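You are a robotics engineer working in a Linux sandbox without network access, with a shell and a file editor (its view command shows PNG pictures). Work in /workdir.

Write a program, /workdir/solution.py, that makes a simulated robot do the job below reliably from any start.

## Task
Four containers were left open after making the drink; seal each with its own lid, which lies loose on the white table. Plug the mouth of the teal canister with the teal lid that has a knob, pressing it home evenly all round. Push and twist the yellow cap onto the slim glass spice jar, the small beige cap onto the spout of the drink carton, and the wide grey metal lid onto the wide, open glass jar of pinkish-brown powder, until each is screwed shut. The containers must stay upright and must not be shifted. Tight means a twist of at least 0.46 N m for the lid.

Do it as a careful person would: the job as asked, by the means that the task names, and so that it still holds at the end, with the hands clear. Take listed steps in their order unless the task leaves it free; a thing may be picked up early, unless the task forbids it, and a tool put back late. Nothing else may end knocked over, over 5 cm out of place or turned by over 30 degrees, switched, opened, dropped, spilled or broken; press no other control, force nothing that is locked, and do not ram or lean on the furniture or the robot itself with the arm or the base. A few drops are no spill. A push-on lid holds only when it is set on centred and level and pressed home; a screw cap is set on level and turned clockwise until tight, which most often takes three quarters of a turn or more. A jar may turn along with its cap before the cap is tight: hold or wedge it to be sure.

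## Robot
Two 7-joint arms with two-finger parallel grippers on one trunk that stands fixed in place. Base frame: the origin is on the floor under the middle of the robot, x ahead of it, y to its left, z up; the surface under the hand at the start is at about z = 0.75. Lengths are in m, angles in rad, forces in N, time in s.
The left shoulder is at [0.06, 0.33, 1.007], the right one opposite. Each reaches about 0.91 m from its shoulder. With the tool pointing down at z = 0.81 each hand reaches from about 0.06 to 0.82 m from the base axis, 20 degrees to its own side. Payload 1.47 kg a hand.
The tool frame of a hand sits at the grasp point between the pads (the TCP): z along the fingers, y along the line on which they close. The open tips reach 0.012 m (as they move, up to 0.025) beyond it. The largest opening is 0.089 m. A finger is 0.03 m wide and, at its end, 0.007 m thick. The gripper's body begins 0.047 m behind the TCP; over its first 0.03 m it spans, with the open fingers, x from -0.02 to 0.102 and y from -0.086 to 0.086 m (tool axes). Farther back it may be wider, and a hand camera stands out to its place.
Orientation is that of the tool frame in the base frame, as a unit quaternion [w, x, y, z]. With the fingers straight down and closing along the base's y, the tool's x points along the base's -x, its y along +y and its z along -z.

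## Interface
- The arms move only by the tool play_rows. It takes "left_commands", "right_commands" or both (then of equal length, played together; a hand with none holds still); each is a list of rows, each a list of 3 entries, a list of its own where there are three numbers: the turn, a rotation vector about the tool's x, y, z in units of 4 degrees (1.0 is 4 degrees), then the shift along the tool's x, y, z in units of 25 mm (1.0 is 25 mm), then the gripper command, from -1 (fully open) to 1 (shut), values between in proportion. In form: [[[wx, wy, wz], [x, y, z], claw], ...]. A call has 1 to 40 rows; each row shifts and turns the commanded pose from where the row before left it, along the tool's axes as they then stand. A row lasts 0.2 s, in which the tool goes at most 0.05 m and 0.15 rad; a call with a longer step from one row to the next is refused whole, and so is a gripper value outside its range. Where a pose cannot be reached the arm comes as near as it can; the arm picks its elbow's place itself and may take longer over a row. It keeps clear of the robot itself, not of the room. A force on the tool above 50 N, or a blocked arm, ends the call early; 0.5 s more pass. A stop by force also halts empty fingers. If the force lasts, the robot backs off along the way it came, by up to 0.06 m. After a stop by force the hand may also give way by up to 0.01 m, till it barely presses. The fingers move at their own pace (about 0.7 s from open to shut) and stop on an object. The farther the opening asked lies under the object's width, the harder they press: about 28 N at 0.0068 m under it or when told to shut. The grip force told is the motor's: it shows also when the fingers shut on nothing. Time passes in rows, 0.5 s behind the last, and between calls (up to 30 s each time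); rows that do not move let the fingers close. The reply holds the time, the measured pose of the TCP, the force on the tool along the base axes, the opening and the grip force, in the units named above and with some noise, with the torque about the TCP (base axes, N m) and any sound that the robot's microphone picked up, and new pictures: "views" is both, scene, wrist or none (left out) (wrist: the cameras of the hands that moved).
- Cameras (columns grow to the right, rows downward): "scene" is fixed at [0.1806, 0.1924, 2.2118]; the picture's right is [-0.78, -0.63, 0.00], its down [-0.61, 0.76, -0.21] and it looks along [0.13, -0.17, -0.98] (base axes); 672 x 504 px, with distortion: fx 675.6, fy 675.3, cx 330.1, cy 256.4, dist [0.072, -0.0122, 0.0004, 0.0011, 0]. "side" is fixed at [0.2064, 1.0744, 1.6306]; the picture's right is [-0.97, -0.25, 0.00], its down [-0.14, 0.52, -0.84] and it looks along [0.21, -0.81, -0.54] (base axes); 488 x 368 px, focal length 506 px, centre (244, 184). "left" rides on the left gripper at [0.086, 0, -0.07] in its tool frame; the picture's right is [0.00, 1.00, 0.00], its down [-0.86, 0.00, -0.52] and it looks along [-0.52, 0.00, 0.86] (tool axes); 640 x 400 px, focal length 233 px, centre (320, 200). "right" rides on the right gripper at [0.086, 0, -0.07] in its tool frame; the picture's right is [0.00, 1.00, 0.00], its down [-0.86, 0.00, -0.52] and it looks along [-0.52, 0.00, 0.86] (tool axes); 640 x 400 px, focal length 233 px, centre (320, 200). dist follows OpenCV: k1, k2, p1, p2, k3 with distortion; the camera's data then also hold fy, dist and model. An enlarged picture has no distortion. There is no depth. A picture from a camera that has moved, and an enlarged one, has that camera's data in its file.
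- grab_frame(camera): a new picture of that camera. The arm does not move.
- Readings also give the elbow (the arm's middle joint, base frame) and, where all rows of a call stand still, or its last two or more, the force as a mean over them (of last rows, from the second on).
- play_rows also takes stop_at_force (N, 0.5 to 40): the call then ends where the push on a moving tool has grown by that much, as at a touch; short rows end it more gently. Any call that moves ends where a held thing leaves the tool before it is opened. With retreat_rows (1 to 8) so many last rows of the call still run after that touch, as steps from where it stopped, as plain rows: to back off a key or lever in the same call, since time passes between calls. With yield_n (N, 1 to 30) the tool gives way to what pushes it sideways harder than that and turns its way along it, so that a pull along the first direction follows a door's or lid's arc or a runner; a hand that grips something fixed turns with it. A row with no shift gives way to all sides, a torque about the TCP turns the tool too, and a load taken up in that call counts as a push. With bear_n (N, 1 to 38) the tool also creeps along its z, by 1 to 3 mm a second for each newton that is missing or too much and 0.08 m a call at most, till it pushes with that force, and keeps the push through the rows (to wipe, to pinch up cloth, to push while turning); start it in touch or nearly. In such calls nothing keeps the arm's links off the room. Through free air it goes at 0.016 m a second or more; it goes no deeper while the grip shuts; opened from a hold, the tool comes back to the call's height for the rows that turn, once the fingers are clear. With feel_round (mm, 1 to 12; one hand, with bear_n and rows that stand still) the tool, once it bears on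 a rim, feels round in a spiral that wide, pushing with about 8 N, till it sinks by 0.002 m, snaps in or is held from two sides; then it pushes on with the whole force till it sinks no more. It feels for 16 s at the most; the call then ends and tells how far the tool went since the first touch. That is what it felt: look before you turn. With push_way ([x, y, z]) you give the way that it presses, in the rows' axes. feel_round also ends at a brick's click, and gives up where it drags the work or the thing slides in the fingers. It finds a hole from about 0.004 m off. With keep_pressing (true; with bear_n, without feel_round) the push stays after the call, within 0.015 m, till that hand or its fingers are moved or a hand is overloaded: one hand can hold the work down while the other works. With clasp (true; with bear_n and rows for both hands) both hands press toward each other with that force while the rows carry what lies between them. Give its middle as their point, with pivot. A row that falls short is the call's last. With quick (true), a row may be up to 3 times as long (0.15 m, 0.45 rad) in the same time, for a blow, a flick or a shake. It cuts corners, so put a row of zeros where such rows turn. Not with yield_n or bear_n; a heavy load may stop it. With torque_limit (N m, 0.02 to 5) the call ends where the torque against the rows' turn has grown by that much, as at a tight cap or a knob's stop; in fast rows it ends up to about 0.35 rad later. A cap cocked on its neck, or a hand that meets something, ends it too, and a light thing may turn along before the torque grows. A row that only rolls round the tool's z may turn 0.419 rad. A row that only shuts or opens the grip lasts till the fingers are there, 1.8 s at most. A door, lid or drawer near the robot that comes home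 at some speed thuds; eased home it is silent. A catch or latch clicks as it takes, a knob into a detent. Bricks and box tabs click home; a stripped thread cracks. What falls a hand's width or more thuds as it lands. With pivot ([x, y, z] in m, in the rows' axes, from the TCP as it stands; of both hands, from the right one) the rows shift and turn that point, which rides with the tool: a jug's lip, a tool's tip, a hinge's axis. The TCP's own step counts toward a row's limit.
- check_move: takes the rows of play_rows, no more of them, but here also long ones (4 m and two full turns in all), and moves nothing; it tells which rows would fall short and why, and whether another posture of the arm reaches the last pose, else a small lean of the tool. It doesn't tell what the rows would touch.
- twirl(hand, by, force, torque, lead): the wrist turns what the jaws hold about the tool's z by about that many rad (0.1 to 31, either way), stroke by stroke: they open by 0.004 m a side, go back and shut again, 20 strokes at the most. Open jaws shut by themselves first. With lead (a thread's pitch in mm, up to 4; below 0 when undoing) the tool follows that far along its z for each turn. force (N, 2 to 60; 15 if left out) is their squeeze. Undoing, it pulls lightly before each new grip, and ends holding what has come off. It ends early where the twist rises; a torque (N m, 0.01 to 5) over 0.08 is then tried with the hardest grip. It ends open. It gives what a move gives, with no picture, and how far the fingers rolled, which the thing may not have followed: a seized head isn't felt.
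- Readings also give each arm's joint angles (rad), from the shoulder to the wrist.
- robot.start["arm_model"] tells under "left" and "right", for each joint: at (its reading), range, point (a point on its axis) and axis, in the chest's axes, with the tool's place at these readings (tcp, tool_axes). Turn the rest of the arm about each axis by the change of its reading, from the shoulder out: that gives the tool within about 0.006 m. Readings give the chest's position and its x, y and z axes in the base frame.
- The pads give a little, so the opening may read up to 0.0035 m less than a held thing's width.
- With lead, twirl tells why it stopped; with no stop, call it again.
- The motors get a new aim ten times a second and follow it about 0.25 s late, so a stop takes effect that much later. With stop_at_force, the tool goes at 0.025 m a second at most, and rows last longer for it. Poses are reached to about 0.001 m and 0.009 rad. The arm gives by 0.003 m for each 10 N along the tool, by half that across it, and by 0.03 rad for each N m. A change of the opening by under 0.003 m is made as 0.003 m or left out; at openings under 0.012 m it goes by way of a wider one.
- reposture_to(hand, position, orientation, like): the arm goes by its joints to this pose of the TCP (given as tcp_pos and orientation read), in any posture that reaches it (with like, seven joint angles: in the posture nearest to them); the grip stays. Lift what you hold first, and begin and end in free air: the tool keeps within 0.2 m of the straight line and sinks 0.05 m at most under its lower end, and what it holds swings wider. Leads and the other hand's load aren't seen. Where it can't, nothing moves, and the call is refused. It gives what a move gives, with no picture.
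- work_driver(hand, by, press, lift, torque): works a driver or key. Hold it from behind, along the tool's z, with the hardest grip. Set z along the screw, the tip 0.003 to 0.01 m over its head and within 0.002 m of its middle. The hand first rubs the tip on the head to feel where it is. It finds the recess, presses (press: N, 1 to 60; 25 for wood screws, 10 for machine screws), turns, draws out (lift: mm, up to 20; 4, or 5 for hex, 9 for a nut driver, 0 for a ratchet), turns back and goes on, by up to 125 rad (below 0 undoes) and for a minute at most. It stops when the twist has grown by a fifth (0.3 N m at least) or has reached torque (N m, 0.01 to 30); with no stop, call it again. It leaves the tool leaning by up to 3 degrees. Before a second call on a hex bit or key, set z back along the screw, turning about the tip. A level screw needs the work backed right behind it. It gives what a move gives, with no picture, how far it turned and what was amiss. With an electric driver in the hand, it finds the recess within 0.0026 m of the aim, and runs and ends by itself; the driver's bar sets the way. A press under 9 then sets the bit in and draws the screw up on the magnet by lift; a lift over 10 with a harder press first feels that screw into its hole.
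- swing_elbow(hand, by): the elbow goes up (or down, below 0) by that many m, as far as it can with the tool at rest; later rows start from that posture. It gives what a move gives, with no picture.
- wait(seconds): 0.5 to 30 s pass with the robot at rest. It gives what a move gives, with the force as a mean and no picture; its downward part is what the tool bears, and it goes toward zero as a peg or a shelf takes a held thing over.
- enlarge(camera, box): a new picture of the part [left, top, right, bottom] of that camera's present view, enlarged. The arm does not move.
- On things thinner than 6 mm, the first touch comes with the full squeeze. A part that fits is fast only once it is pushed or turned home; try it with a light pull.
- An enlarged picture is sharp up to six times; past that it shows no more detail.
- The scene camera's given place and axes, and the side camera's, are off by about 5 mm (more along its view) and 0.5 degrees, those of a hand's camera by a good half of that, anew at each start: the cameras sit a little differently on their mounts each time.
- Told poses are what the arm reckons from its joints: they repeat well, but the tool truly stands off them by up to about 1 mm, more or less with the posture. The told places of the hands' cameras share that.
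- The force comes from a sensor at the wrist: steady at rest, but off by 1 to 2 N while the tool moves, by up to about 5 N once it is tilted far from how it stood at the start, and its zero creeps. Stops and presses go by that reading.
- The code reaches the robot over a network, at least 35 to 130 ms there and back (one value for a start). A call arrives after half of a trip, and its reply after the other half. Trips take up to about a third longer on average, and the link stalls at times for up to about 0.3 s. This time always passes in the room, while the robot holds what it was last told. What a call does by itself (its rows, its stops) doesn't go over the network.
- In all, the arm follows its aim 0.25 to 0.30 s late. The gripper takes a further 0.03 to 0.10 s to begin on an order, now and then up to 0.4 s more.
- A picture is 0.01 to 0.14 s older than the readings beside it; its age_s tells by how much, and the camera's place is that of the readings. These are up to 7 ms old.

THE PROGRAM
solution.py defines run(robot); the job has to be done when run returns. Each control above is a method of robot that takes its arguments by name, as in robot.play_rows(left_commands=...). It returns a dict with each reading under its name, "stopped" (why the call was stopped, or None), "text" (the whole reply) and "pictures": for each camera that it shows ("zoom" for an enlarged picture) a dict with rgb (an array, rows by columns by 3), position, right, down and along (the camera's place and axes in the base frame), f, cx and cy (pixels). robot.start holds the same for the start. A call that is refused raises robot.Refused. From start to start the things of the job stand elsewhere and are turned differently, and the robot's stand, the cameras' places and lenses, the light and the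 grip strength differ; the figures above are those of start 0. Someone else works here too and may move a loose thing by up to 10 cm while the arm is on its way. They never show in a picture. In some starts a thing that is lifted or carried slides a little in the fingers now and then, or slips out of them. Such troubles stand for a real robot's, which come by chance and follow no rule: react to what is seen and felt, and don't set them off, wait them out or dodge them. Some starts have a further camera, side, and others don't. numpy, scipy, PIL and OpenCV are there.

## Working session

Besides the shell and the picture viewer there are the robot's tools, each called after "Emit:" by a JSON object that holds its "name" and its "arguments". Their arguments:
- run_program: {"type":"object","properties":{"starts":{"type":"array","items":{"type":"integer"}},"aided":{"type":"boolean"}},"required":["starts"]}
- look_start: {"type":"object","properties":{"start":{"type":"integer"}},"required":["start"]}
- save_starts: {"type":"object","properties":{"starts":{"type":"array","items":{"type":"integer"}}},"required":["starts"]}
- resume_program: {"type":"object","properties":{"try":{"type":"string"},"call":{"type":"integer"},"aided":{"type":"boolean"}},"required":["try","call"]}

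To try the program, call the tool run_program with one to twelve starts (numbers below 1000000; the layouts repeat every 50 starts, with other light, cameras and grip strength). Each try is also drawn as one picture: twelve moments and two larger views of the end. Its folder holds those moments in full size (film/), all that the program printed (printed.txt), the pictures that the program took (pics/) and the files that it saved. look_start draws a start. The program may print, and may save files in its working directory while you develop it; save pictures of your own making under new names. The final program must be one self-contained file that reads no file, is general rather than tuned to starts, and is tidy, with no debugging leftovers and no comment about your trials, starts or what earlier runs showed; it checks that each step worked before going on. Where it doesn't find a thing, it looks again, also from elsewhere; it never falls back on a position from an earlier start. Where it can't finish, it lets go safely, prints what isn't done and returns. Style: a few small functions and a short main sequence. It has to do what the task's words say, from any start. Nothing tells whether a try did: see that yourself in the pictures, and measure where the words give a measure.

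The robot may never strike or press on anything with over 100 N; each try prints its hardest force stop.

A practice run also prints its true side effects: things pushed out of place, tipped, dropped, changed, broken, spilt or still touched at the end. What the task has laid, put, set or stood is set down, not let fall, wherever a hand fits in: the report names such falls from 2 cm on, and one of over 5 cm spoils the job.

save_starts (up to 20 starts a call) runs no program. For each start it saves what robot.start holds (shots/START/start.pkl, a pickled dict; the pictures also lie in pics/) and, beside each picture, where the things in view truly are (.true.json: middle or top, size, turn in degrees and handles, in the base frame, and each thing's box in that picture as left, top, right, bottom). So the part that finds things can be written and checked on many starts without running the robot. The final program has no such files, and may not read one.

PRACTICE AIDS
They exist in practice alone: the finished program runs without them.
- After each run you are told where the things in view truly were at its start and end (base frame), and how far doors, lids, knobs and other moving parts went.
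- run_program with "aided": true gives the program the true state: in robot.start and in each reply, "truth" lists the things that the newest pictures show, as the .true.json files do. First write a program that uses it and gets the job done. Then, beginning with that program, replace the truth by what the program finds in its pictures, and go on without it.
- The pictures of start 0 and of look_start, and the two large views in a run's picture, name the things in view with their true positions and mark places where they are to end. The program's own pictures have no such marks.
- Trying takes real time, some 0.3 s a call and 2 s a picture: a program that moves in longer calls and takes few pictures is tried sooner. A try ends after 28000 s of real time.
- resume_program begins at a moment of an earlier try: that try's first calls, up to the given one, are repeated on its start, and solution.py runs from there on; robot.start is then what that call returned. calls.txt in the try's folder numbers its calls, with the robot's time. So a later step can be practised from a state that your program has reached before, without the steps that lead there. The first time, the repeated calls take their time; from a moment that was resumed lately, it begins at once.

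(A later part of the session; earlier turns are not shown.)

```bash
cd /workdir && cat src/d_plan.py src/e_arm.py
```

```text
@dataclass
class Route:
    """A way out from a working pose to travel height; the hand goes in along it backward."""
    arm: object
    yaw: float
    lean: float
    poses: list
    joints: np.ndarray = None
    score: float = 0
    stroke: float = 0


def way_out(arm, pose, rise, upright=None):
    """Working pose, the pose over it, the pose that looks at it, and the entry at travel height."""
    over = shifted(pose, UP * rise)
    look = shifted(pose, (pose[1] if upright is None else upright) @ [-.03, 0, -.14])
    look[0][2] = max(look[0][2], over[0][2])
    inward = (arm.model.shoulder - look[0]) * [1, 1, 0]
    inward *= .6 * max(0, 1 - .42 / np.linalg.norm(inward))
    return [pose, over, look, shifted(look, inward + UP * max(0, TRAVEL - look[0][2]))]


def clearance(centres, radii, things, target=None):
    """The least room round each set of balls; the fingers may touch the table and the target."""
    body = np.ones(len(radii), bool)
    body[[0, 1, 5, 6]] = False
    room = (centres[..., 2] - radii - TABLE)[:, body].min(1)
    for thing in things:
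        gap = thing.distance(centres) - radii
        room = np.minimum(room, gap[:, body].min(1) + .01 if thing in target else gap.min(1))
    return room


def rate(model, joints, width, things, target):
    """How comfortable postures are: room to all things, and to joint limits and a stretched elbow; below 0 is unfit."""
    limits = np.minimum(joints - model.low, model.high - joints).min(1)
    centres, radii = model.bulk(joints, width)
    other_arm = (np.linalg.norm((centres - model.shoulder * [1, -1, 1])[..., :2], axis=2) - radii).min(1)
    return np.min([(clearance(centres, radii, things, target) - .008) / .025, (other_arm - .17) / .05,
                   (limits - .05) / .25, (joints[:, 3] - .45) / .55, np.ones(len(joints))], 0)


def feasible(routes, width, things, target, strokes=()):
    """Those of one arm's routes that it can follow, each in its best posture and with its longest stroke, best first."""
    model = routes[0].arm.model
    joints = np.vstack([model.seeds(route.poses[0][0]) for route in routes])
    index = np.arange(len(joints)) * len(routes) // len(joints)
    places, turns = (np.array([[pose[i] for pose in route.poses] for route in routes]) for i in (0, 1))
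    joints, reached = model.solve(places[index, 0], turns[index, 0], joints, 30)
    score = np.where(reached, rate(model, joints, width, things, target), -1)
    index, joints, score = index[score > 0], joints[score > 0], score[score > 0]
    if not len(index):
        return []
    way = [joints]
    for leg in range(1, places.shape[1]):
        for part in (.25, .5, .75, 1):
            goal = places[index, leg - 1] * (1 - part) + places[index, leg] * part
            joints, reached = model.solve(goal, turns[index, 0], joints, 6)
            score = np.minimum(score, np.where(reached, rate(model, joints, width, things, target), -1))
            way.append(joints)
    stroke, joints, worst = np.zeros(len(index)), way[0], score
    for angle in strokes:
        turn, centre = rot(-UP * angle), target[0].place
        joints, reached = model.solve(centre + (places[index, 0] - centre) @ turn.T, turn @ turns[index, 0], joints, 6)
        worst = np.minimum(worst, np.where(reached, rate(model, joints, width, things, target), -1))
        longer = worst > (0 if angle == strokes[0] else .7 * np.maximum(score, 0))
        score = worst if angle == strokes[0] else score
        stroke[longer] = angle
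        way.insert(0, np.where(longer[:, None], joints, way[0]))
    way = np.stack(way, 1)
    wound = np.abs(way[:, -1, [2, 4]]) @ [.1, .06]
    found = [Route(routes[i].arm, routes[i].yaw, routes[i].lean, routes[i].poses, way[n],
                   score[n] + .4 * stroke[n] - .3 * routes[i].lean - wound[n], stroke[n])
             for n, i in enumerate(index) if score[n] > 0]
    return sorted(found, key=lambda route: -route.score)


HEADINGS = np.radians(np.arange(0, 360, 10))
LEANS = (0, .35, .6, .8, .95)
STROKES = np.arange(.4, 1.45, .2)


def lid_routes(arm, lid, foot, leans, things, target, strokes=()):
    """Ways to a lid whose foot is at the given point, with the fingers beside it."""
    grip = foot + UP * lid.grip_height
    routes = [Route(arm, yaw, lean, way_out(arm, tips_at(grip, yaw, lean, lid.grip), .05))
              for lean in leans for yaw in HEADINGS]
    return feasible(routes, lid.grip + .018, things, target, strokes)


def plan_carry(arms, job, things):
    """Routes to the lid and to its container for one arm at one lean, so that the lid stays level."""
    pairs = []
    for arm in arms:
        picks = lid_routes(arm, job.lid, job.lid.place, LEANS, things, [job.lid])
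        puts = lid_routes(arm, job.lid, job.container.at(job.seat), LEANS, things, [job.container, job.lid],
                          STROKES if job.screwed else ())
        pairs += [(pick, put) for pick in picks[::-1] for put in puts if pick.lean == put.lean]
    if not pairs:
        raise Trouble(f"no arm has room to carry the {job.lid.name} to the {job.container.name}")
    return max(pairs, key=lambda pair: pair[0].score + pair[1].score)


def press_routes(arms, job, things):
    """Ways for a level hand to lay the knuckles of its fingers across a lid that is on its container, best first."""
    lid, found = job.lid, []
    for arm in arms:
        routes = []
        for yaw in np.radians(np.arange(-90, 91, 5)):
            axes = tool(yaw, 1.55)
            pose = lid.at(lid.height) + axes @ [.017, 0, .014], axes
            routes.append(Route(arm, yaw, 0, way_out(arm, pose, .03, tool(yaw, .5))))
        found += feasible(routes, lid.grip - .023, things, [job.container, lid], (.15, .3))
    return sorted(found, key=lambda route: -route.score)


def hold_routes(arm, container, things):
    """Ways for a hand that lies nearly level to take a container by its sides; a box is taken by its near end."""
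    if container.length:
        options = product(container.yaw + np.array([0, np.pi]), (.9, 1.1, 1.3, 1.5), (0, np.pi), (0, .04))
    else:
        options = product(np.radians(np.arange(-100, 101, 10)), (1.1, 1.25, 1.4), (0,), (0,))
    routes = []
    for yaw, lean, spin, higher in options:
        axes = tool(yaw, lean) @ rot(UP * spin)
        place = container.at(container.grip_height + higher) - max(.009, container.length - .012) * axes[:, 2] * [1, 1, 0]
        routes.append(Route(arm, yaw, lean, way_out(arm, (place, axes), .03, tool(yaw, lean))))
    return feasible(routes, min(OPEN, container.grip + .025), things, [container])


def plan_teamwork(arms, job, things):
    """Routes for one hand to hold the container and for the other to twist its lid, or None."""
    best, best_score = None, -np.inf
    for holder, twister in (arms, arms[::-1]):
        holds = hold_routes(holder, job.container, things)
        twists = holds and lid_routes(twister, job.lid, job.lid.place, LEANS + (1.1, 1.25), things, [job.container, job.lid], (.2, .4, .6))
        if not twists:
            continue
        ways = np.array([twist.joints[[0, 1, 2, 6, 10, -1]] for twist in twists])
        centres, radii = twister.model.bulk(ways.reshape(-1, 7), job.lid.grip + .018)
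        for hold in holds[:60]:
            (held,), sizes = holder.model.bulk(hold.joints[:1], job.container.grip)
            gaps = np.linalg.norm(centres[:, :, None] - held, axis=3) - radii[:, None] - sizes
            room = gaps.reshape(len(twists), -1).min(1)
            scores = hold.score + np.array([twist.score for twist in twists]) + np.minimum(room / .02, 1)
            scores[room < .006] = -np.inf
            if scores.max() > best_score:
                best, best_score = (hold, twists[scores.argmax()]), scores.max()
    return best


class Arm:
    """One arm: its latest readings, the pose it is told to hold, and its basic moves."""

    def __init__(self, robot, name):
        self.robot, self.name, self.model = robot, name, Model(robot.start, name)
        self.claw, self.route, self.snapped, self.zero = -1.0, None, False, np.zeros((2, 3))
        self.read(robot.start)
        self.aim = self.pose

    def read(self, reply):
        w, x, y, z = reply[self.name + "_orientation"]
        self.pose = np.array(reply[self.name + "_tcp_pos"]), Rotation.from_quat([x, y, z, w]).as_matrix()
        self.joints = np.array(reply[self.name + "_joint angles"])
        self.width = reply[self.name + "_gripper_width"]
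        self.load = np.array([reply[self.name + "_wrist_force"], reply[self.name + "_ft_torque"]])
        self.stopped = reply.get("stopped")
        self.snapped |= "heard: snap" in reply.get("text", "")

    def follow(self, poses, **options):
        """Plays the poses, one to a row; tells whether the call ran to its end."""
        for first in range(0, len(poses), 40):
            rows, (place, axes) = [], self.aim
            for pose in poses[first:first + 40]:
                turn, shift = rotvec(axes.T @ pose[1]) / np.radians(4), (pose[0] - place) @ axes / .025
                rows.append([turn.tolist(), shift.tolist(), self.claw])
                place, axes = pose
            self.read(self.robot.play_rows(**{self.name + "_commands": rows}, **options))
            self.aim = self.pose if self.stopped else (place, axes)
            if self.stopped:
                return False
        return True

    def move(self, *poses, step=.04):
        """Through free air, by straight lines."""
        way = [pose for start, end in zip((self.aim,) + poses, poses) for pose in between(start, end, step)]
        if not self.follow(way) or np.linalg.norm(self.pose[0] - poses[-1][0]) > .012:
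            self.aim = self.pose
            raise Trouble(f"the {self.name} hand did not get where it was sent ({self.stopped})")

    def settle(self, pose):
        """Moves, and makes good what the arm falls short by."""
        self.move(pose)
        for _ in range(2):
            if np.linalg.norm(self.pose[0] - pose[0]) > .0006 or np.linalg.norm(self.pose[1] - pose[1]) > .008:
                self.aim = self.pose
                self.move(pose)

    def feel(self, pose, force=3.0, step=.004):
        """Moves until something is touched; tells how far the hand is then from the pose."""
        self.follow(between(self.aim, pose, step), stop_at_force=force)
        return np.linalg.norm(self.pose[0] - pose[0])

    def jaws(self, width):
        self.claw = float(np.clip(1 - 2 * width / OPEN, -1, 1))
        self.follow([self.aim])

    def holds(self, thing):
        return self.claw == 1 and abs(self.width + .001 - thing.grip) < .004

    def release(self):
        """Stops pushing, and opens the jaws if they were told to grip."""
        self.relax()
        if self.claw == 1:
            self.jaws(self.width + .018)

    def tare(self):
        """Takes the present load, at rest, as zero."""
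        self.follow([self.aim] * 3)
        self.zero = self.load @ self.pose[1]

    def felt(self, point):
        """Force on the hand and torque about a point, since the last tare."""
        force, torque = self.load - self.zero @ self.pose[1].T
        return force, torque + np.cross(self.pose[0] - point, force)

    def strained(self, pose, point, force, torque=(0, 0, 0)):
        """What the yielding arm must be told so that it stays at the pose under this load at the point."""
        (joints,), _ = self.model.solve(pose[0], pose[1][None], self.joints[None], 6)
        give = self.model.give(joints) @ np.r_[force, torque + np.cross(point - pose[0], force)]
        return pose[0] - give[:3], rot(-give[3:]) @ pose[1]

    def relax(self):
        """Stops pushing and stays where the hand is."""
        self.follow(between(self.aim, self.pose, .005))

    def reposture(self, pose, joints):
        """By the joints to a pose; tells whether the arm found a way."""
        x, y, z, w = Rotation.from_matrix(pose[1]).as_quat()
        try:
            self.read(self.robot.reposture_to(hand=self.name, position=pose[0].tolist(),
                                              orientation=[w, x, y, z], like=joints.tolist()))
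        except self.robot.Refused:
            return False
        self.aim = self.pose
        return not self.stopped

    def travel(self, pose, joints):
        """From one pose at travel height to another; if need be by way of an upright upper arm, where it unwinds."""
        if self.reposture(pose, joints):
            return
        first, _, third, _, roll, bend, spin = self.joints
        heading = np.angle(np.exp(1j * (first + third)))
        for step in ([first, 0, third, 1.3, roll, bend, spin], [heading, 0, 0, 1.3, roll, bend, spin],
                     [heading, 0, 0, 1.3, 0, 1.5, 0]):
            (place,), (axes,) = self.model.chain(np.array([step]))[:2]
            self.reposture((place, axes), np.array(step))
        if not self.reposture(pose, joints):
            raise Trouble(f"the {self.name} arm finds no way")

    def visit(self, place, yaw, lean):
        """Goes to a pose at travel height in the plain posture."""
        self.leave()
        pose = np.array(place), tool(yaw, lean)
        self.travel(pose, self.model.solve(pose[0], pose[1][None], self.model.seeds(pose[0])[:1], 30)[0][0])

    def park(self):
        self.visit([.3, self.model.side * .47, 1.17], self.model.side * .4, 0)

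    def enter(self, route):
        """Goes in along a route as far as the pose that looks at the work."""
        self.leave()
        self.travel(route.poses[-1], route.joints[-1])
        self.route = route
        self.move(route.poses[-2])

    def leave(self):
        """Straight up, and back out along the route by which it came."""
        if self.route:
            _, over, look, entry = self.route.poses
            lifted = shifted(self.pose, UP * max(0, over[0][2] - self.pose[0][2]))
            self.route, self.aim = None, self.pose
            self.move(lifted, look, entry)
```

```bash
cd /workdir && cat src/g_steps.py dev_log.py dev_aided.py dev_trace.py dev_run.py build_aided.sh lgs.sh
```

```text
SEARCH = [np.zeros(3)] + [radius * rot(UP * angle)[0] for radius, count in ((.002, 6), (.004, 10))
                          for angle in np.linspace(0, 2 * np.pi, count, endpoint=False)]


def grip_pose(route, lid):
    return tips_at(lid.at(lid.grip_height), route.yaw, route.lean, lid.grip)


def grasp(arm, thing, pose):
    """Goes down to a pose with open jaws and shuts them on the thing."""
    arm.settle(shifted(pose, UP * .025))
    if arm.feel(pose) > .003:
        raise Trouble(f"the hand met something on its way down to the {thing.name}")
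    shut(arm, thing)


def shut(arm, thing):
    arm.jaws(0)
    if not arm.holds(thing):
        raise Trouble(f"the fingers did not close on the {thing.name}")


def take(route, lid, eyes):
    """Looks at a lid from afar and from close by, and grips it; gives the place of its foot in the hand."""
    arm = route.arm
    arm.enter(route)
    arm.jaws(lid.grip + .018)
    eyes.locate(arm, lid)
    arm.move(shifted(grip_pose(route, lid), UP * .05))
    eyes.locate(arm, lid)
    grasp(arm, lid, grip_pose(route, lid))
    return (lid.place - arm.pose[0]) @ arm.pose[1]


def set_on(route, job, foot, eyes):
    """Lowers the held lid level onto its container, and tries all round until it sinks over the rim."""
    arm, lid, container = route.arm, job.lid, job.container
    depth = container.height - job.seat
    arm.enter(route)
    for offsets in (SEARCH[:7], SEARCH):
        eyes.locate(arm, container)
        foot, axes = eyes.in_hand(arm, lid, foot, route.poses[0][1])
        home = container.at(job.seat) - axes @ foot, axes
        arm.move(shifted(home, UP * (depth + .03)))
        for offset in offsets:
            arm.settle(shifted(home, offset + UP * (depth + .004)))
            arm.feel(shifted(home, offset - UP * .004), 4.0, .002)
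            if not arm.holds(lid):
                raise Trouble(f"the {lid.name} has slipped")
            if arm.pose[0][2] - home[0][2] < .002 + depth * .45:
                container.place[:2] = (arm.pose[0] + arm.pose[1] @ foot)[:2]
                lid.place, job.placed = container.at(job.seat), True
                return
        arm.move(shifted(home, UP * (depth + .03)), route.poses[2])
    raise Trouble(f"the {lid.name} does not go onto the {container.name}")


def carry(arms, job, things, eyes):
    """Brings a lid from the table onto its container; where that fails it is laid back."""
    pick, put = plan_carry(arms, job, things)
    foot, arm = take(pick, job.lid, eyes), pick.arm
    try:
        set_on(put, job, foot, eyes)
    except Trouble:
        if arm.holds(job.lid):
            arm.enter(pick)
            arm.move(shifted(grip_pose(pick, job.lid), UP * .025))
            arm.feel(shifted(grip_pose(pick, job.lid), UP * -.008))
        raise
    return put


def twist(route, lid, force, least, most, goal=0.0):
    """Pushes on the gripped lid and turns it stroke by stroke, by least to most rad; tells if the twist met the goal."""
    arm, centre, done, torque = route.arm, lid.at(lid.height), 0.0, 0.0
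    while True:
        arm.tare()
        start, angle = arm.pose, 0.0
        way = between(arm.aim, arm.strained(start, centre, UP * force), .005)
        while angle < route.stroke - .03 and done < most and (torque < goal or done < least):
            step = min(max(np.clip((goal + .05 - torque) / 1.8, .06, .27), least - done), route.stroke - angle)
            way += [arm.strained(turned(start, centre, part), centre, UP * force)
                    for part in np.linspace(angle, angle + step, int(step / .08) + 2)[1:]]
            if not arm.follow(way + way[-1:] * 3):
                raise Trouble(f"the twist on the {lid.name} was stopped ({arm.stopped})")
            angle, done, torque, way = angle + step, done + step, arm.felt(centre)[1][2], []
        arm.relax()
        arm.jaws(lid.grip + .014)
        if done >= most or (torque >= goal and done >= least):
            return torque >= goal
        pose = grip_pose(route, lid)
        arm.move(*[turned(pose, centre, part) for part in np.linspace(angle, 0, int(angle / .139) + 2)])
        arm.settle(pose)
        shut(arm, lid)


def find_seated(arm, job, eyes):
    """Backs off from a lid that is on its container and checks where the two stand."""
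    arm.move(shifted(arm.pose, UP * .05))
    try:
        eyes.locate(arm, job.lid)
    except Trouble:
        job.placed = False
        raise
    job.container.place = job.lid.at(-job.seat)
    if job.container.length:
        eyes.find_yaw(arm, job.container)


def tighten_held(hold, turn, job, eyes):
    """One hand holds the container while the other twists the lid; tells whether it is tight."""
    lid, container, holder = job.lid, job.container, hold.arm
    turn.arm.park()
    holder.enter(hold)
    holder.jaws(container.grip + .025)
    eyes.locate(holder, lid)
    grasp(holder, container, shifted(hold.poses[0], lid.at(-job.seat) - container.place))
    take(turn, lid, eyes)
    tight = twist(turn, lid, 0, 0, 6.5, TIGHT + .07)
    turn.arm.park()
    return tight


def touch(arm, pose):
    """Comes down on something that should be felt at the pose; gives how much higher it is."""
    arm.settle(shifted(pose, UP * .008))
    arm.tare()
    if arm.feel(shifted(pose, UP * -.007), step=.002) < .002:
        raise Trouble("there is nothing under the hand")
    return arm.pose[0][2] - pose[0][2]


def press(arm, point, peak, angle=0.0):
    """Presses straight down at a point, for a moment with the peak force, and turns about it meanwhile.

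    The arm yields sideways too, so its aim is corrected at a lower force first, until the push is plumb and even.
    Gives the twist that is felt afterwards for each newton of push.
    """
    pose, extra = arm.pose, np.zeros((2, 3))
    heading = np.cross(pose[1][:, 1], UP)

    def aim(force, part):
        turn = rot(-UP * part)
        return arm.strained(turned(pose, point, part), point, UP * force + turn @ extra[0], turn @ extra[1])

    def play(way):
        if not arm.follow(between(arm.aim, way[0], .005) + way[1:] + way[-1:] * 3):
            raise Trouble(f"the push was stopped ({arm.stopped})")
        return arm.felt(point)

    steady = min(.028 / arm.model.give(arm.joints)[2, 2], 34)
    for force in (14, steady, steady):
        felt, torque = play([aim(force, 0)])
        extra += [UP * force - felt, -(torque @ heading) * heading]
    if abs(torque @ heading) > .015 * steady or felt[2] < .7 * steady:
        raise Trouble("the hand does not bear evenly")
    rise = np.linspace(steady, peak, 4)
    felt, torque = play([aim(force, 0) for force in rise] + [aim(peak, part) for part in np.linspace(0, angle, 12)] +
                        [aim(force, angle) for force in rise[::-1]] + [aim(steady, angle * 1.15)])
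    arm.relax()
    return torque[2] / felt[2]


def tighten_pressed(route, job):
    """Pins the container to the table with a level hand on its lid and twists; tells whether the lid is tight."""
    arm, lid, peak = route.arm, job.lid, 45.5
    arm.enter(route)
    arm.jaws(lid.grip - .023)
    arm.move(route.poses[1])
    for attempt in range(4):
        touch(arm, route.poses[0])
        # The container creeps round before the twist is read, so three quarters of it are left to be felt.
        tight = press(arm, lid.at(lid.height), peak, min(route.stroke, .22)) * peak > .75 * TIGHT
        arm.move(shifted(arm.pose, UP * .008))
        if tight and attempt:
            break
    return tight


def screw_shut(arms, job, things, eyes, route):
    """Runs a screw lid down with the hand that grips it, and tightens it; tells whether it is tight."""
    lid, container = job.lid, job.container
    wide = container.radius > .03 and not container.length
    if wide and press_routes(arms, job, things) or not plan_teamwork(arms, job, things):
        if container.length:
            return twist(route, lid, 18, 3.6, 6.5, TIGHT)
        twist(route, lid, 15, 3.8, 5.8, 3.7 * container.radius)
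        find_seated(route.arm, job, eyes)
        for press_route in press_routes(arms, job, things)[:1]:
            if press_route.arm is not route.arm:
                route.arm.park()
            return tighten_pressed(press_route, job)
    else:
        twist(route, lid, 8, 3.8, 3.8)
        find_seated(route.arm, job, eyes)
    route.arm.park()
    team = plan_teamwork(arms, job, things)
    return bool(team) and tighten_held(*team, job, eyes)


def press_home(arms, job, things, eyes, route):
    """Presses on the knob of a push-on lid with shut fingers; tells whether the lid is then right down."""
    arm, lid = route.arm, job.lid
    arm.release()
    find_seated(arm, job, eyes)
    arm.jaws(0)
    pose = tips_at(lid.at(lid.height), route.yaw, route.lean, 0, False)
    touch(arm, pose)
    press(arm, lid.at(lid.height), 42)
    return touch(arm, pose) < (.002 if arm.snapped else .001)


def regrip(arms, job, things, eyes):
    """Takes hold again of a lid that is already on its container."""
    routes = [route for arm in arms for route in
              lid_routes(arm, job.lid, job.lid.place, LEANS, things, [job.container, job.lid], STROKES)]
    if not routes:
        raise Trouble(f"no arm has room to reach the {job.lid.name}")
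    route = max(routes, key=lambda option: option.score)
    take(route, job.lid, eyes)
    return route


def clear_hands(arms):
    """Lets go and takes the hands away, the higher one first."""
    for arm in sorted(arms, key=lambda each: -each.pose[0][2]):
        if arm.route:
            arm.release()
            arm.park()


def seal(arms, job, things, eyes):
    """One try at one container; tells whether it is shut."""
    try:
        route = (regrip if job.placed else carry)(arms, job, things, eyes)
        return (screw_shut if job.screwed else press_home)(arms, job, things, eyes, route)
    finally:
        clear_hands(arms)


import json,pickle,traceback
np.set_printoptions(precision=4,suppress=True,linewidth=200)
_L=open('log.txt','w'); SEEN=set(); TRUTH={}; CLOCK=[0,0]
def log(*a):
    _L.write(f'[{CLOCK[1]} {CLOCK[0]:.0f}s] '+' '.join(str(x) for x in a)+'\n'); _L.flush()
def note(o):
    for t in o.get('truth',[]) or []:
        if 'size' not in t: continue
        n=t['name']
        if n=='lid':
            n={27:'beige cap',39:'yellow cap',61:'grey lid',112:'teal lid'}.get(int(round(t['size'][0]*1000)),'lid?')
            if n=='grey lid' and t['centre'][2]==.859 and t['yaw']==-82: continue
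        TRUTH[{'almond drink carton':'carton','carob jar':'wide jar'}.get(n,n)]=t
class Spy:
    def __init__(s,r): s._r=r; s.start=r.start; s.Refused=r.Refused; note(r.start)
    def __getattr__(s,n):
        f=getattr(s._r,n)
        def g(**k):
            CLOCK[1]+=1
            try: o=f(**k)
            except s.Refused as e: log('REFUSED',n,str(e)[:200]); raise
            note(o); CLOCK[0]=o.get('time_s',CLOCK[0])
            x=[l for l in o.get('text','').split('\n') if n not in('enlarge','grab_frame') and not l.startswith(('left_','right_','chest','time_s','head pan','left joints','right joints','truth')) and len(l)<400 and l.strip() and l not in SEEN and 'as much as was asked' not in l]
            SEEN.update(l for l in x if 'so far' in l)
            if x: log('   TEXT:',n,[l[:150] for l in x])
            return o
        return g
def traced(name,show=lambda *a:''):
    f=globals()[name]
    def g(*a,**k):
        r=f(*a,**k); log(name,show(r,*a)); return r
    globals()[name]=g
def rname(r): return f'{r.arm.name} yaw {np.degrees(r.yaw):.0f} lean {r.lean} stroke {r.stroke:.1f} score {r.score:.2f} q {np.round(r.joints[0],2)}'
def tstate(*names): return ' '.join(f"{n} {TRUTH[n]['centre']} y{TRUTH[n]['yaw']} t{TRUTH[n]['tilt']}" for n in names if n in TRUTH)+(f" rel {(TRUTH[names[1]]['yaw']-TRUTH[names[0]]['yaw'])%360}" if len(names)==2 and all(n in TRUTH for n in names) else '')
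def keep(p): return {k:(cv2.imencode('.png',v)[1] if k=='rgb' else v) for k,v in p.items()}
OFFS={'yellow cap':(0,0),'beige cap':(-.07,-.5),'grey lid':(.08,.09),'teal lid':(.15,-.18)}
class Eyes:
    def __init__(s,robot): s.robot=robot; s.n=0
    def shoot(s,arm,thing,what,**more):
        o=s.robot.grab_frame(camera=arm.name); pic=o['pictures'][arm.name]
        c=thing.at(thing.height) if what!='held' else arm.pose[0]+arm.pose[1]@more['foot']+UP*thing.height/2
        d=c-pic['position']; z=d@pic['along']; u=pic['cx']+pic['f']*(d@pic['right'])/z; v=pic['cy']+pic['f']*(d@pic['down'])/z; r=pic['f']*(max(thing.radius,thing.length*1.2)+.025)/z
        zo=s.robot.enlarge(camera=arm.name,box=[int(np.clip(u-r,0,600)),int(np.clip(v-r,0,360)),int(np.clip(u+r,40,640)),int(np.clip(v+r,40,400))])
        s.n+=1; pickle.dump(dict(what=what,name=thing.name,arm=arm.name,pose=arm.pose,width=arm.width,pic=keep(pic),zoom=keep(zo['pictures']['zoom']),truth=dict(TRUTH),guess=thing.place.copy(),**more),open(f'look_{s.n:02d}.pkl','wb'))
    def put(s,thing):
        t=TRUTH[thing.name]; thing.place=np.r_[t['centre'][:2],thing.place[2] if thing.place is not None else TABLE]; thing.yaw=np.radians(t['yaw'])
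    def locate(s,arm,thing):
        planned=thing.place.copy(); s.shoot(arm,thing,'loc'); s.put(thing)
        if np.linalg.norm(thing.place-planned)>.015: raise Trouble(f'{thing.name} moved {thing.place-planned}')
    def find_yaw(s,arm,thing): s.shoot(arm,thing,'yaw'); s.put(thing)
    def in_hand(s,arm,lid,foot,axes):
        s.shoot(arm,lid,'held',foot=foot); t=TRUTH[lid.name]; f=(np.array(t['centre'])-UP*lid.height/2-arm.pose[0])@arm.pose[1]
        log('   in hand',(f-foot)*1000,'tilt',t['tilt']); return f,axes
    def survey(s,arms,things):
        out=[]
        for a in arms:
            a.jaws(OPEN)
            for i,(x,y,z,yaw,lean) in enumerate(((.4,.2,1.2,0,.5),(.64,.2,1.15,0,.6))):
                a.visit([x,y*a.model.side,z],yaw,lean); d=dict(arm=a.name,pose=a.pose,width=a.width,pic=keep(s.robot.grab_frame(camera=a.name)['pictures'][a.name]),tiles=[])
                if not s.n:
                    for box in ([0,0,320,200],[320,0,640,200],[0,200,320,400],[320,200,640,400])+([160,190,480,390],)*(i==0): d['tiles'].append(keep(s.robot.enlarge(camera=a.name,box=box)['pictures']['zoom']))
                out.append(d)
            a.park()
        s.n+=1; pickle.dump(dict(views=out,truth=dict(TRUTH)),open(f'survey_{s.n:02d}.pkl','wb'))
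        o=[np.array(TRUTH[n]['centre'][:2])-b for n,b in OFFS.items() if n in TRUTH][0]
        for n,b in OFFS.items(): TRUTH.setdefault(n,dict(centre=list(o+b)+[0],yaw=0,tilt=0))
        for t in things: s.put(t)
traced('plan_carry',lambda r,*a:'\n      '+rname(r[0])+'\n      '+rname(r[1]))
traced('tighten_held',lambda r,h,t,j,*a:f'{r} {tstate(j.container.name,j.lid.name)}\n      '+rname(h)+'\n      '+rname(t))
traced('tighten_pressed',lambda r,t,j,*a:f'{r} '+rname(t))
traced('set_on',lambda r,rt,j,*a:tstate(j.container.name))
def _tw(r,rt,lid,*a):
    rt.arm.robot.grab_frame(camera=rt.arm.name); return f'{r} {a} tq {rt.arm.last} '+tstate(PAIR[lid.name],lid.name)
PAIR={j.lid.name:j.container.name for j in make_jobs()}
traced('twist',_tw); traced('press_home',lambda r,*a:f'{r} snap {a[-1].arm.snapped} '+tstate('canister','teal lid'))
traced('touch',lambda r,*a:f'{r*1000:.1f}'); traced('press',lambda r,a,p,pk,*x:f'{r*pk:.2f}')
_felt=Arm.felt
def felt(s,p):
    r=_felt(s,p); s.last=(getattr(s,'last',[])+[round(float(r[1][2]),2)])[-6:]; return r
Arm.felt=felt
_feel=Arm.feel
def feel(s,p,force=3.0,step=.004):
    r=_feel(s,p,force,step)
    if force==4: log('   peck',f'{(s.pose[0][2]-p[0][2])*1000-4:.1f}')
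    return r
Arm.feel=feel
def run(robot):
    robot=Spy(robot); arms=[Arm(robot,'left'),Arm(robot,'right')]; eyes=Eyes(robot)
    jobs=make_jobs(); things=[t for j in jobs for t in (j.lid,j.container)]
    eyes.survey(arms,things)
    for j in jobs:
        if ONLY and j.lid.name not in ONLY: continue
        for attempt in range(3):
            try:
                if attempt: eyes.survey(arms,[t for k in jobs if not k.placed for t in (k.lid,k.container)])
                j.done=seal(arms,j,things,eyes); log('JOB',j.lid.name,j.done); break
            except Trouble as e: log('TROUBLE',e,tstate(j.container.name,j.lid.name))
            except Exception: log(traceback.format_exc()); return
cd /workdir; cat src/a_base.py src/b_model.py src/c_things.py src/d_plan.py src/e_arm.py src/g_steps.py dev_log.py dev_aided.py dev_trace.py dev_run.py > solution.py; echo "ONLY=${1:-[]}" >> solution.py
for d in $(ls -d /workdir/runs/* | tail -${1:-1}); do echo == $d; cat $d/log.txt | grep -v "${3:-ZZZZ}" | cut -c1-${2:-220}; done
```

Emit:
{"name": "run_program", "arguments": {"starts": [32,9,15,7], "aided": true}}

```text
start 32: the program ran to its end; ended at 586 s after 442 calls; force stops 0; side effects: none; picture: runs/035_start32/film.png
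truly, at the start (base frame, m): canister middle [0.405, -0.099, 0.817], turned -63.0 degrees; spice jar middle [0.537, 0.035, 0.8], turned 111.0 degrees; almond drink carton middle [0.514, -0.357, 0.851], turned -56.0 degrees; carob jar middle [0.789, 0.203, 0.801], turned -105.0 degrees; lid middle [0.543, 0.27, 0.759], turned -90.0 degrees; lid middle [0.473, -0.23, 0.755], turned -90.0 degrees
truly, at the end (base frame, m): canister middle [0.405, -0.099, 0.817], turned -63.0 degrees; spice jar middle [0.54, 0.033, 0.8], turned 1.0 degrees; almond drink carton middle [0.514, -0.356, 0.851], turned -56.0 degrees; carob jar middle [0.785, 0.207, 0.801], turned -138.0 degrees; lid middle [0.514, -0.356, 0.951], turned -54.0 degrees
truly, parts that move: syrup bottle flip lid turns from 0 (shut) to 150 (open) degrees: -0 at the start, -0 to -0 on the way, -0 at the end; kitchen scale tare button slides from 0 (shut) to 2 (open) mm: -0 at the start, -0 to -0 on the way, -0 at the end

start 9: the program ran to its end; ended at 574 s after 373 calls; force stops 0; side effects: none; picture: runs/035_start9/film.png
truly, at the start (base frame, m): canister middle [0.478, -0.133, 0.817], turned 120.0 degrees; spice jar middle [0.83, 0.232, 0.8], turned -39.0 degrees; almond drink carton middle [0.801, -0.284, 0.851], turned -33.0 degrees; carob jar middle [0.8, 0.119, 0.801], turned 40.0 degrees; lid middle [0.639, 0.17, 0.759], turned -90.0 degrees
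truly, at the end (base frame, m): canister middle [0.478, -0.133, 0.817], turned 120.0 degrees; spice jar middle [0.829, 0.233, 0.8], turned -67.0 degrees; almond drink carton middle [0.801, -0.284, 0.851], turned -136.0 degrees; carob jar middle [0.797, 0.121, 0.801], turned -6.0 degrees
truly, parts that move: kitchen scale tare button slides from 0 (shut) to 2 (open) mm: -0 at the start, -0 to -0 on the way, -0 at the end; syrup bottle flip lid turns from 0 (shut) to 150 (open) degrees: -0 at the start, -0 to -0 on the way, -0 at the end

start 15: the program ran to its end; ended at 799 s after 556 calls; force stops 2, the hardest at 50 N; side effects: none; picture: runs/035_start15/film.png
truly, at the start (base frame, m): canister middle [0.376, -0.03, 0.817], turned 179.0 degrees; spice jar middle [0.847, 0.168, 0.8], turned 129.0 degrees; almond drink carton middle [0.447, -0.372, 0.851], turned -77.0 degrees; carob jar middle [0.728, 0.155, 0.801], turned -92.0 degrees; lid middle [0.584, 0.22, 0.759], turned -90.0 degrees
truly, at the end (base frame, m): canister middle [0.376, -0.03, 0.817], turned 179.0 degrees; spice jar middle [0.846, 0.169, 0.8], turned 119.0 degrees; almond drink carton middle [0.447, -0.373, 0.851], turned -78.0 degrees; carob jar middle [0.726, 0.165, 0.801], turned -55.0 degrees; lid middle [0.447, -0.373, 0.951], turned -177.0 degrees
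truly, parts that move: syrup bottle flip lid turns from 0 (shut) to 150 (open) degrees: -0 at the start, -0 to -0 on the way, -0 at the end; kitchen scale tare button slides from 0 (shut) to 2 (open) mm: -0 at the start, -0 to -0 on the way, -0 at the end

start 7: the program ran to its end; ended at 582 s after 465 calls; force stops 0; side effects: none; picture: runs/035_start7/film.png
truly, at the start (base frame, m): canister middle [0.429, 0.097, 0.817], turned -124.0 degrees; spice jar middle [0.47, 0.294, 0.8], turned 143.0 degrees; almond drink carton middle [0.37, -0.197, 0.851], turned -152.0 degrees; carob jar middle [0.729, 0.206, 0.801], turned 45.0 degrees; lid middle [0.55, 0.251, 0.759], turned -90.0 degrees; lid middle [0.63, 0.341, 0.757], turned -90.0 degrees; kitchen scale tare button middle [0.622, 0.44, 0.769], slid to -0.0 (shut 0.0, open 0.002)
truly, at the end (base frame, m): canister middle [0.429, 0.097, 0.817], turned -124.0 degrees; spice jar middle [0.468, 0.295, 0.8], turned 104.0 degrees; almond drink carton middle [0.369, -0.199, 0.851], turned 30.0 degrees; carob jar middle [0.73, 0.207, 0.801], turned 27.0 degrees; lid middle [0.369, -0.199, 0.951], turned 121.0 degrees; lid middle [0.468, 0.295, 0.845], turned -24.0 degrees
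truly, parts that move: kitchen scale tare button slides from 0 (shut) to 2 (open) mm: -0 at the start, -0 to -0 on the way, -0 at the end; syrup bottle flip lid turns from 0 (shut) to 150 (open) degrees: -0 at the start, -0 to -0 on the way, -0 at the end
```

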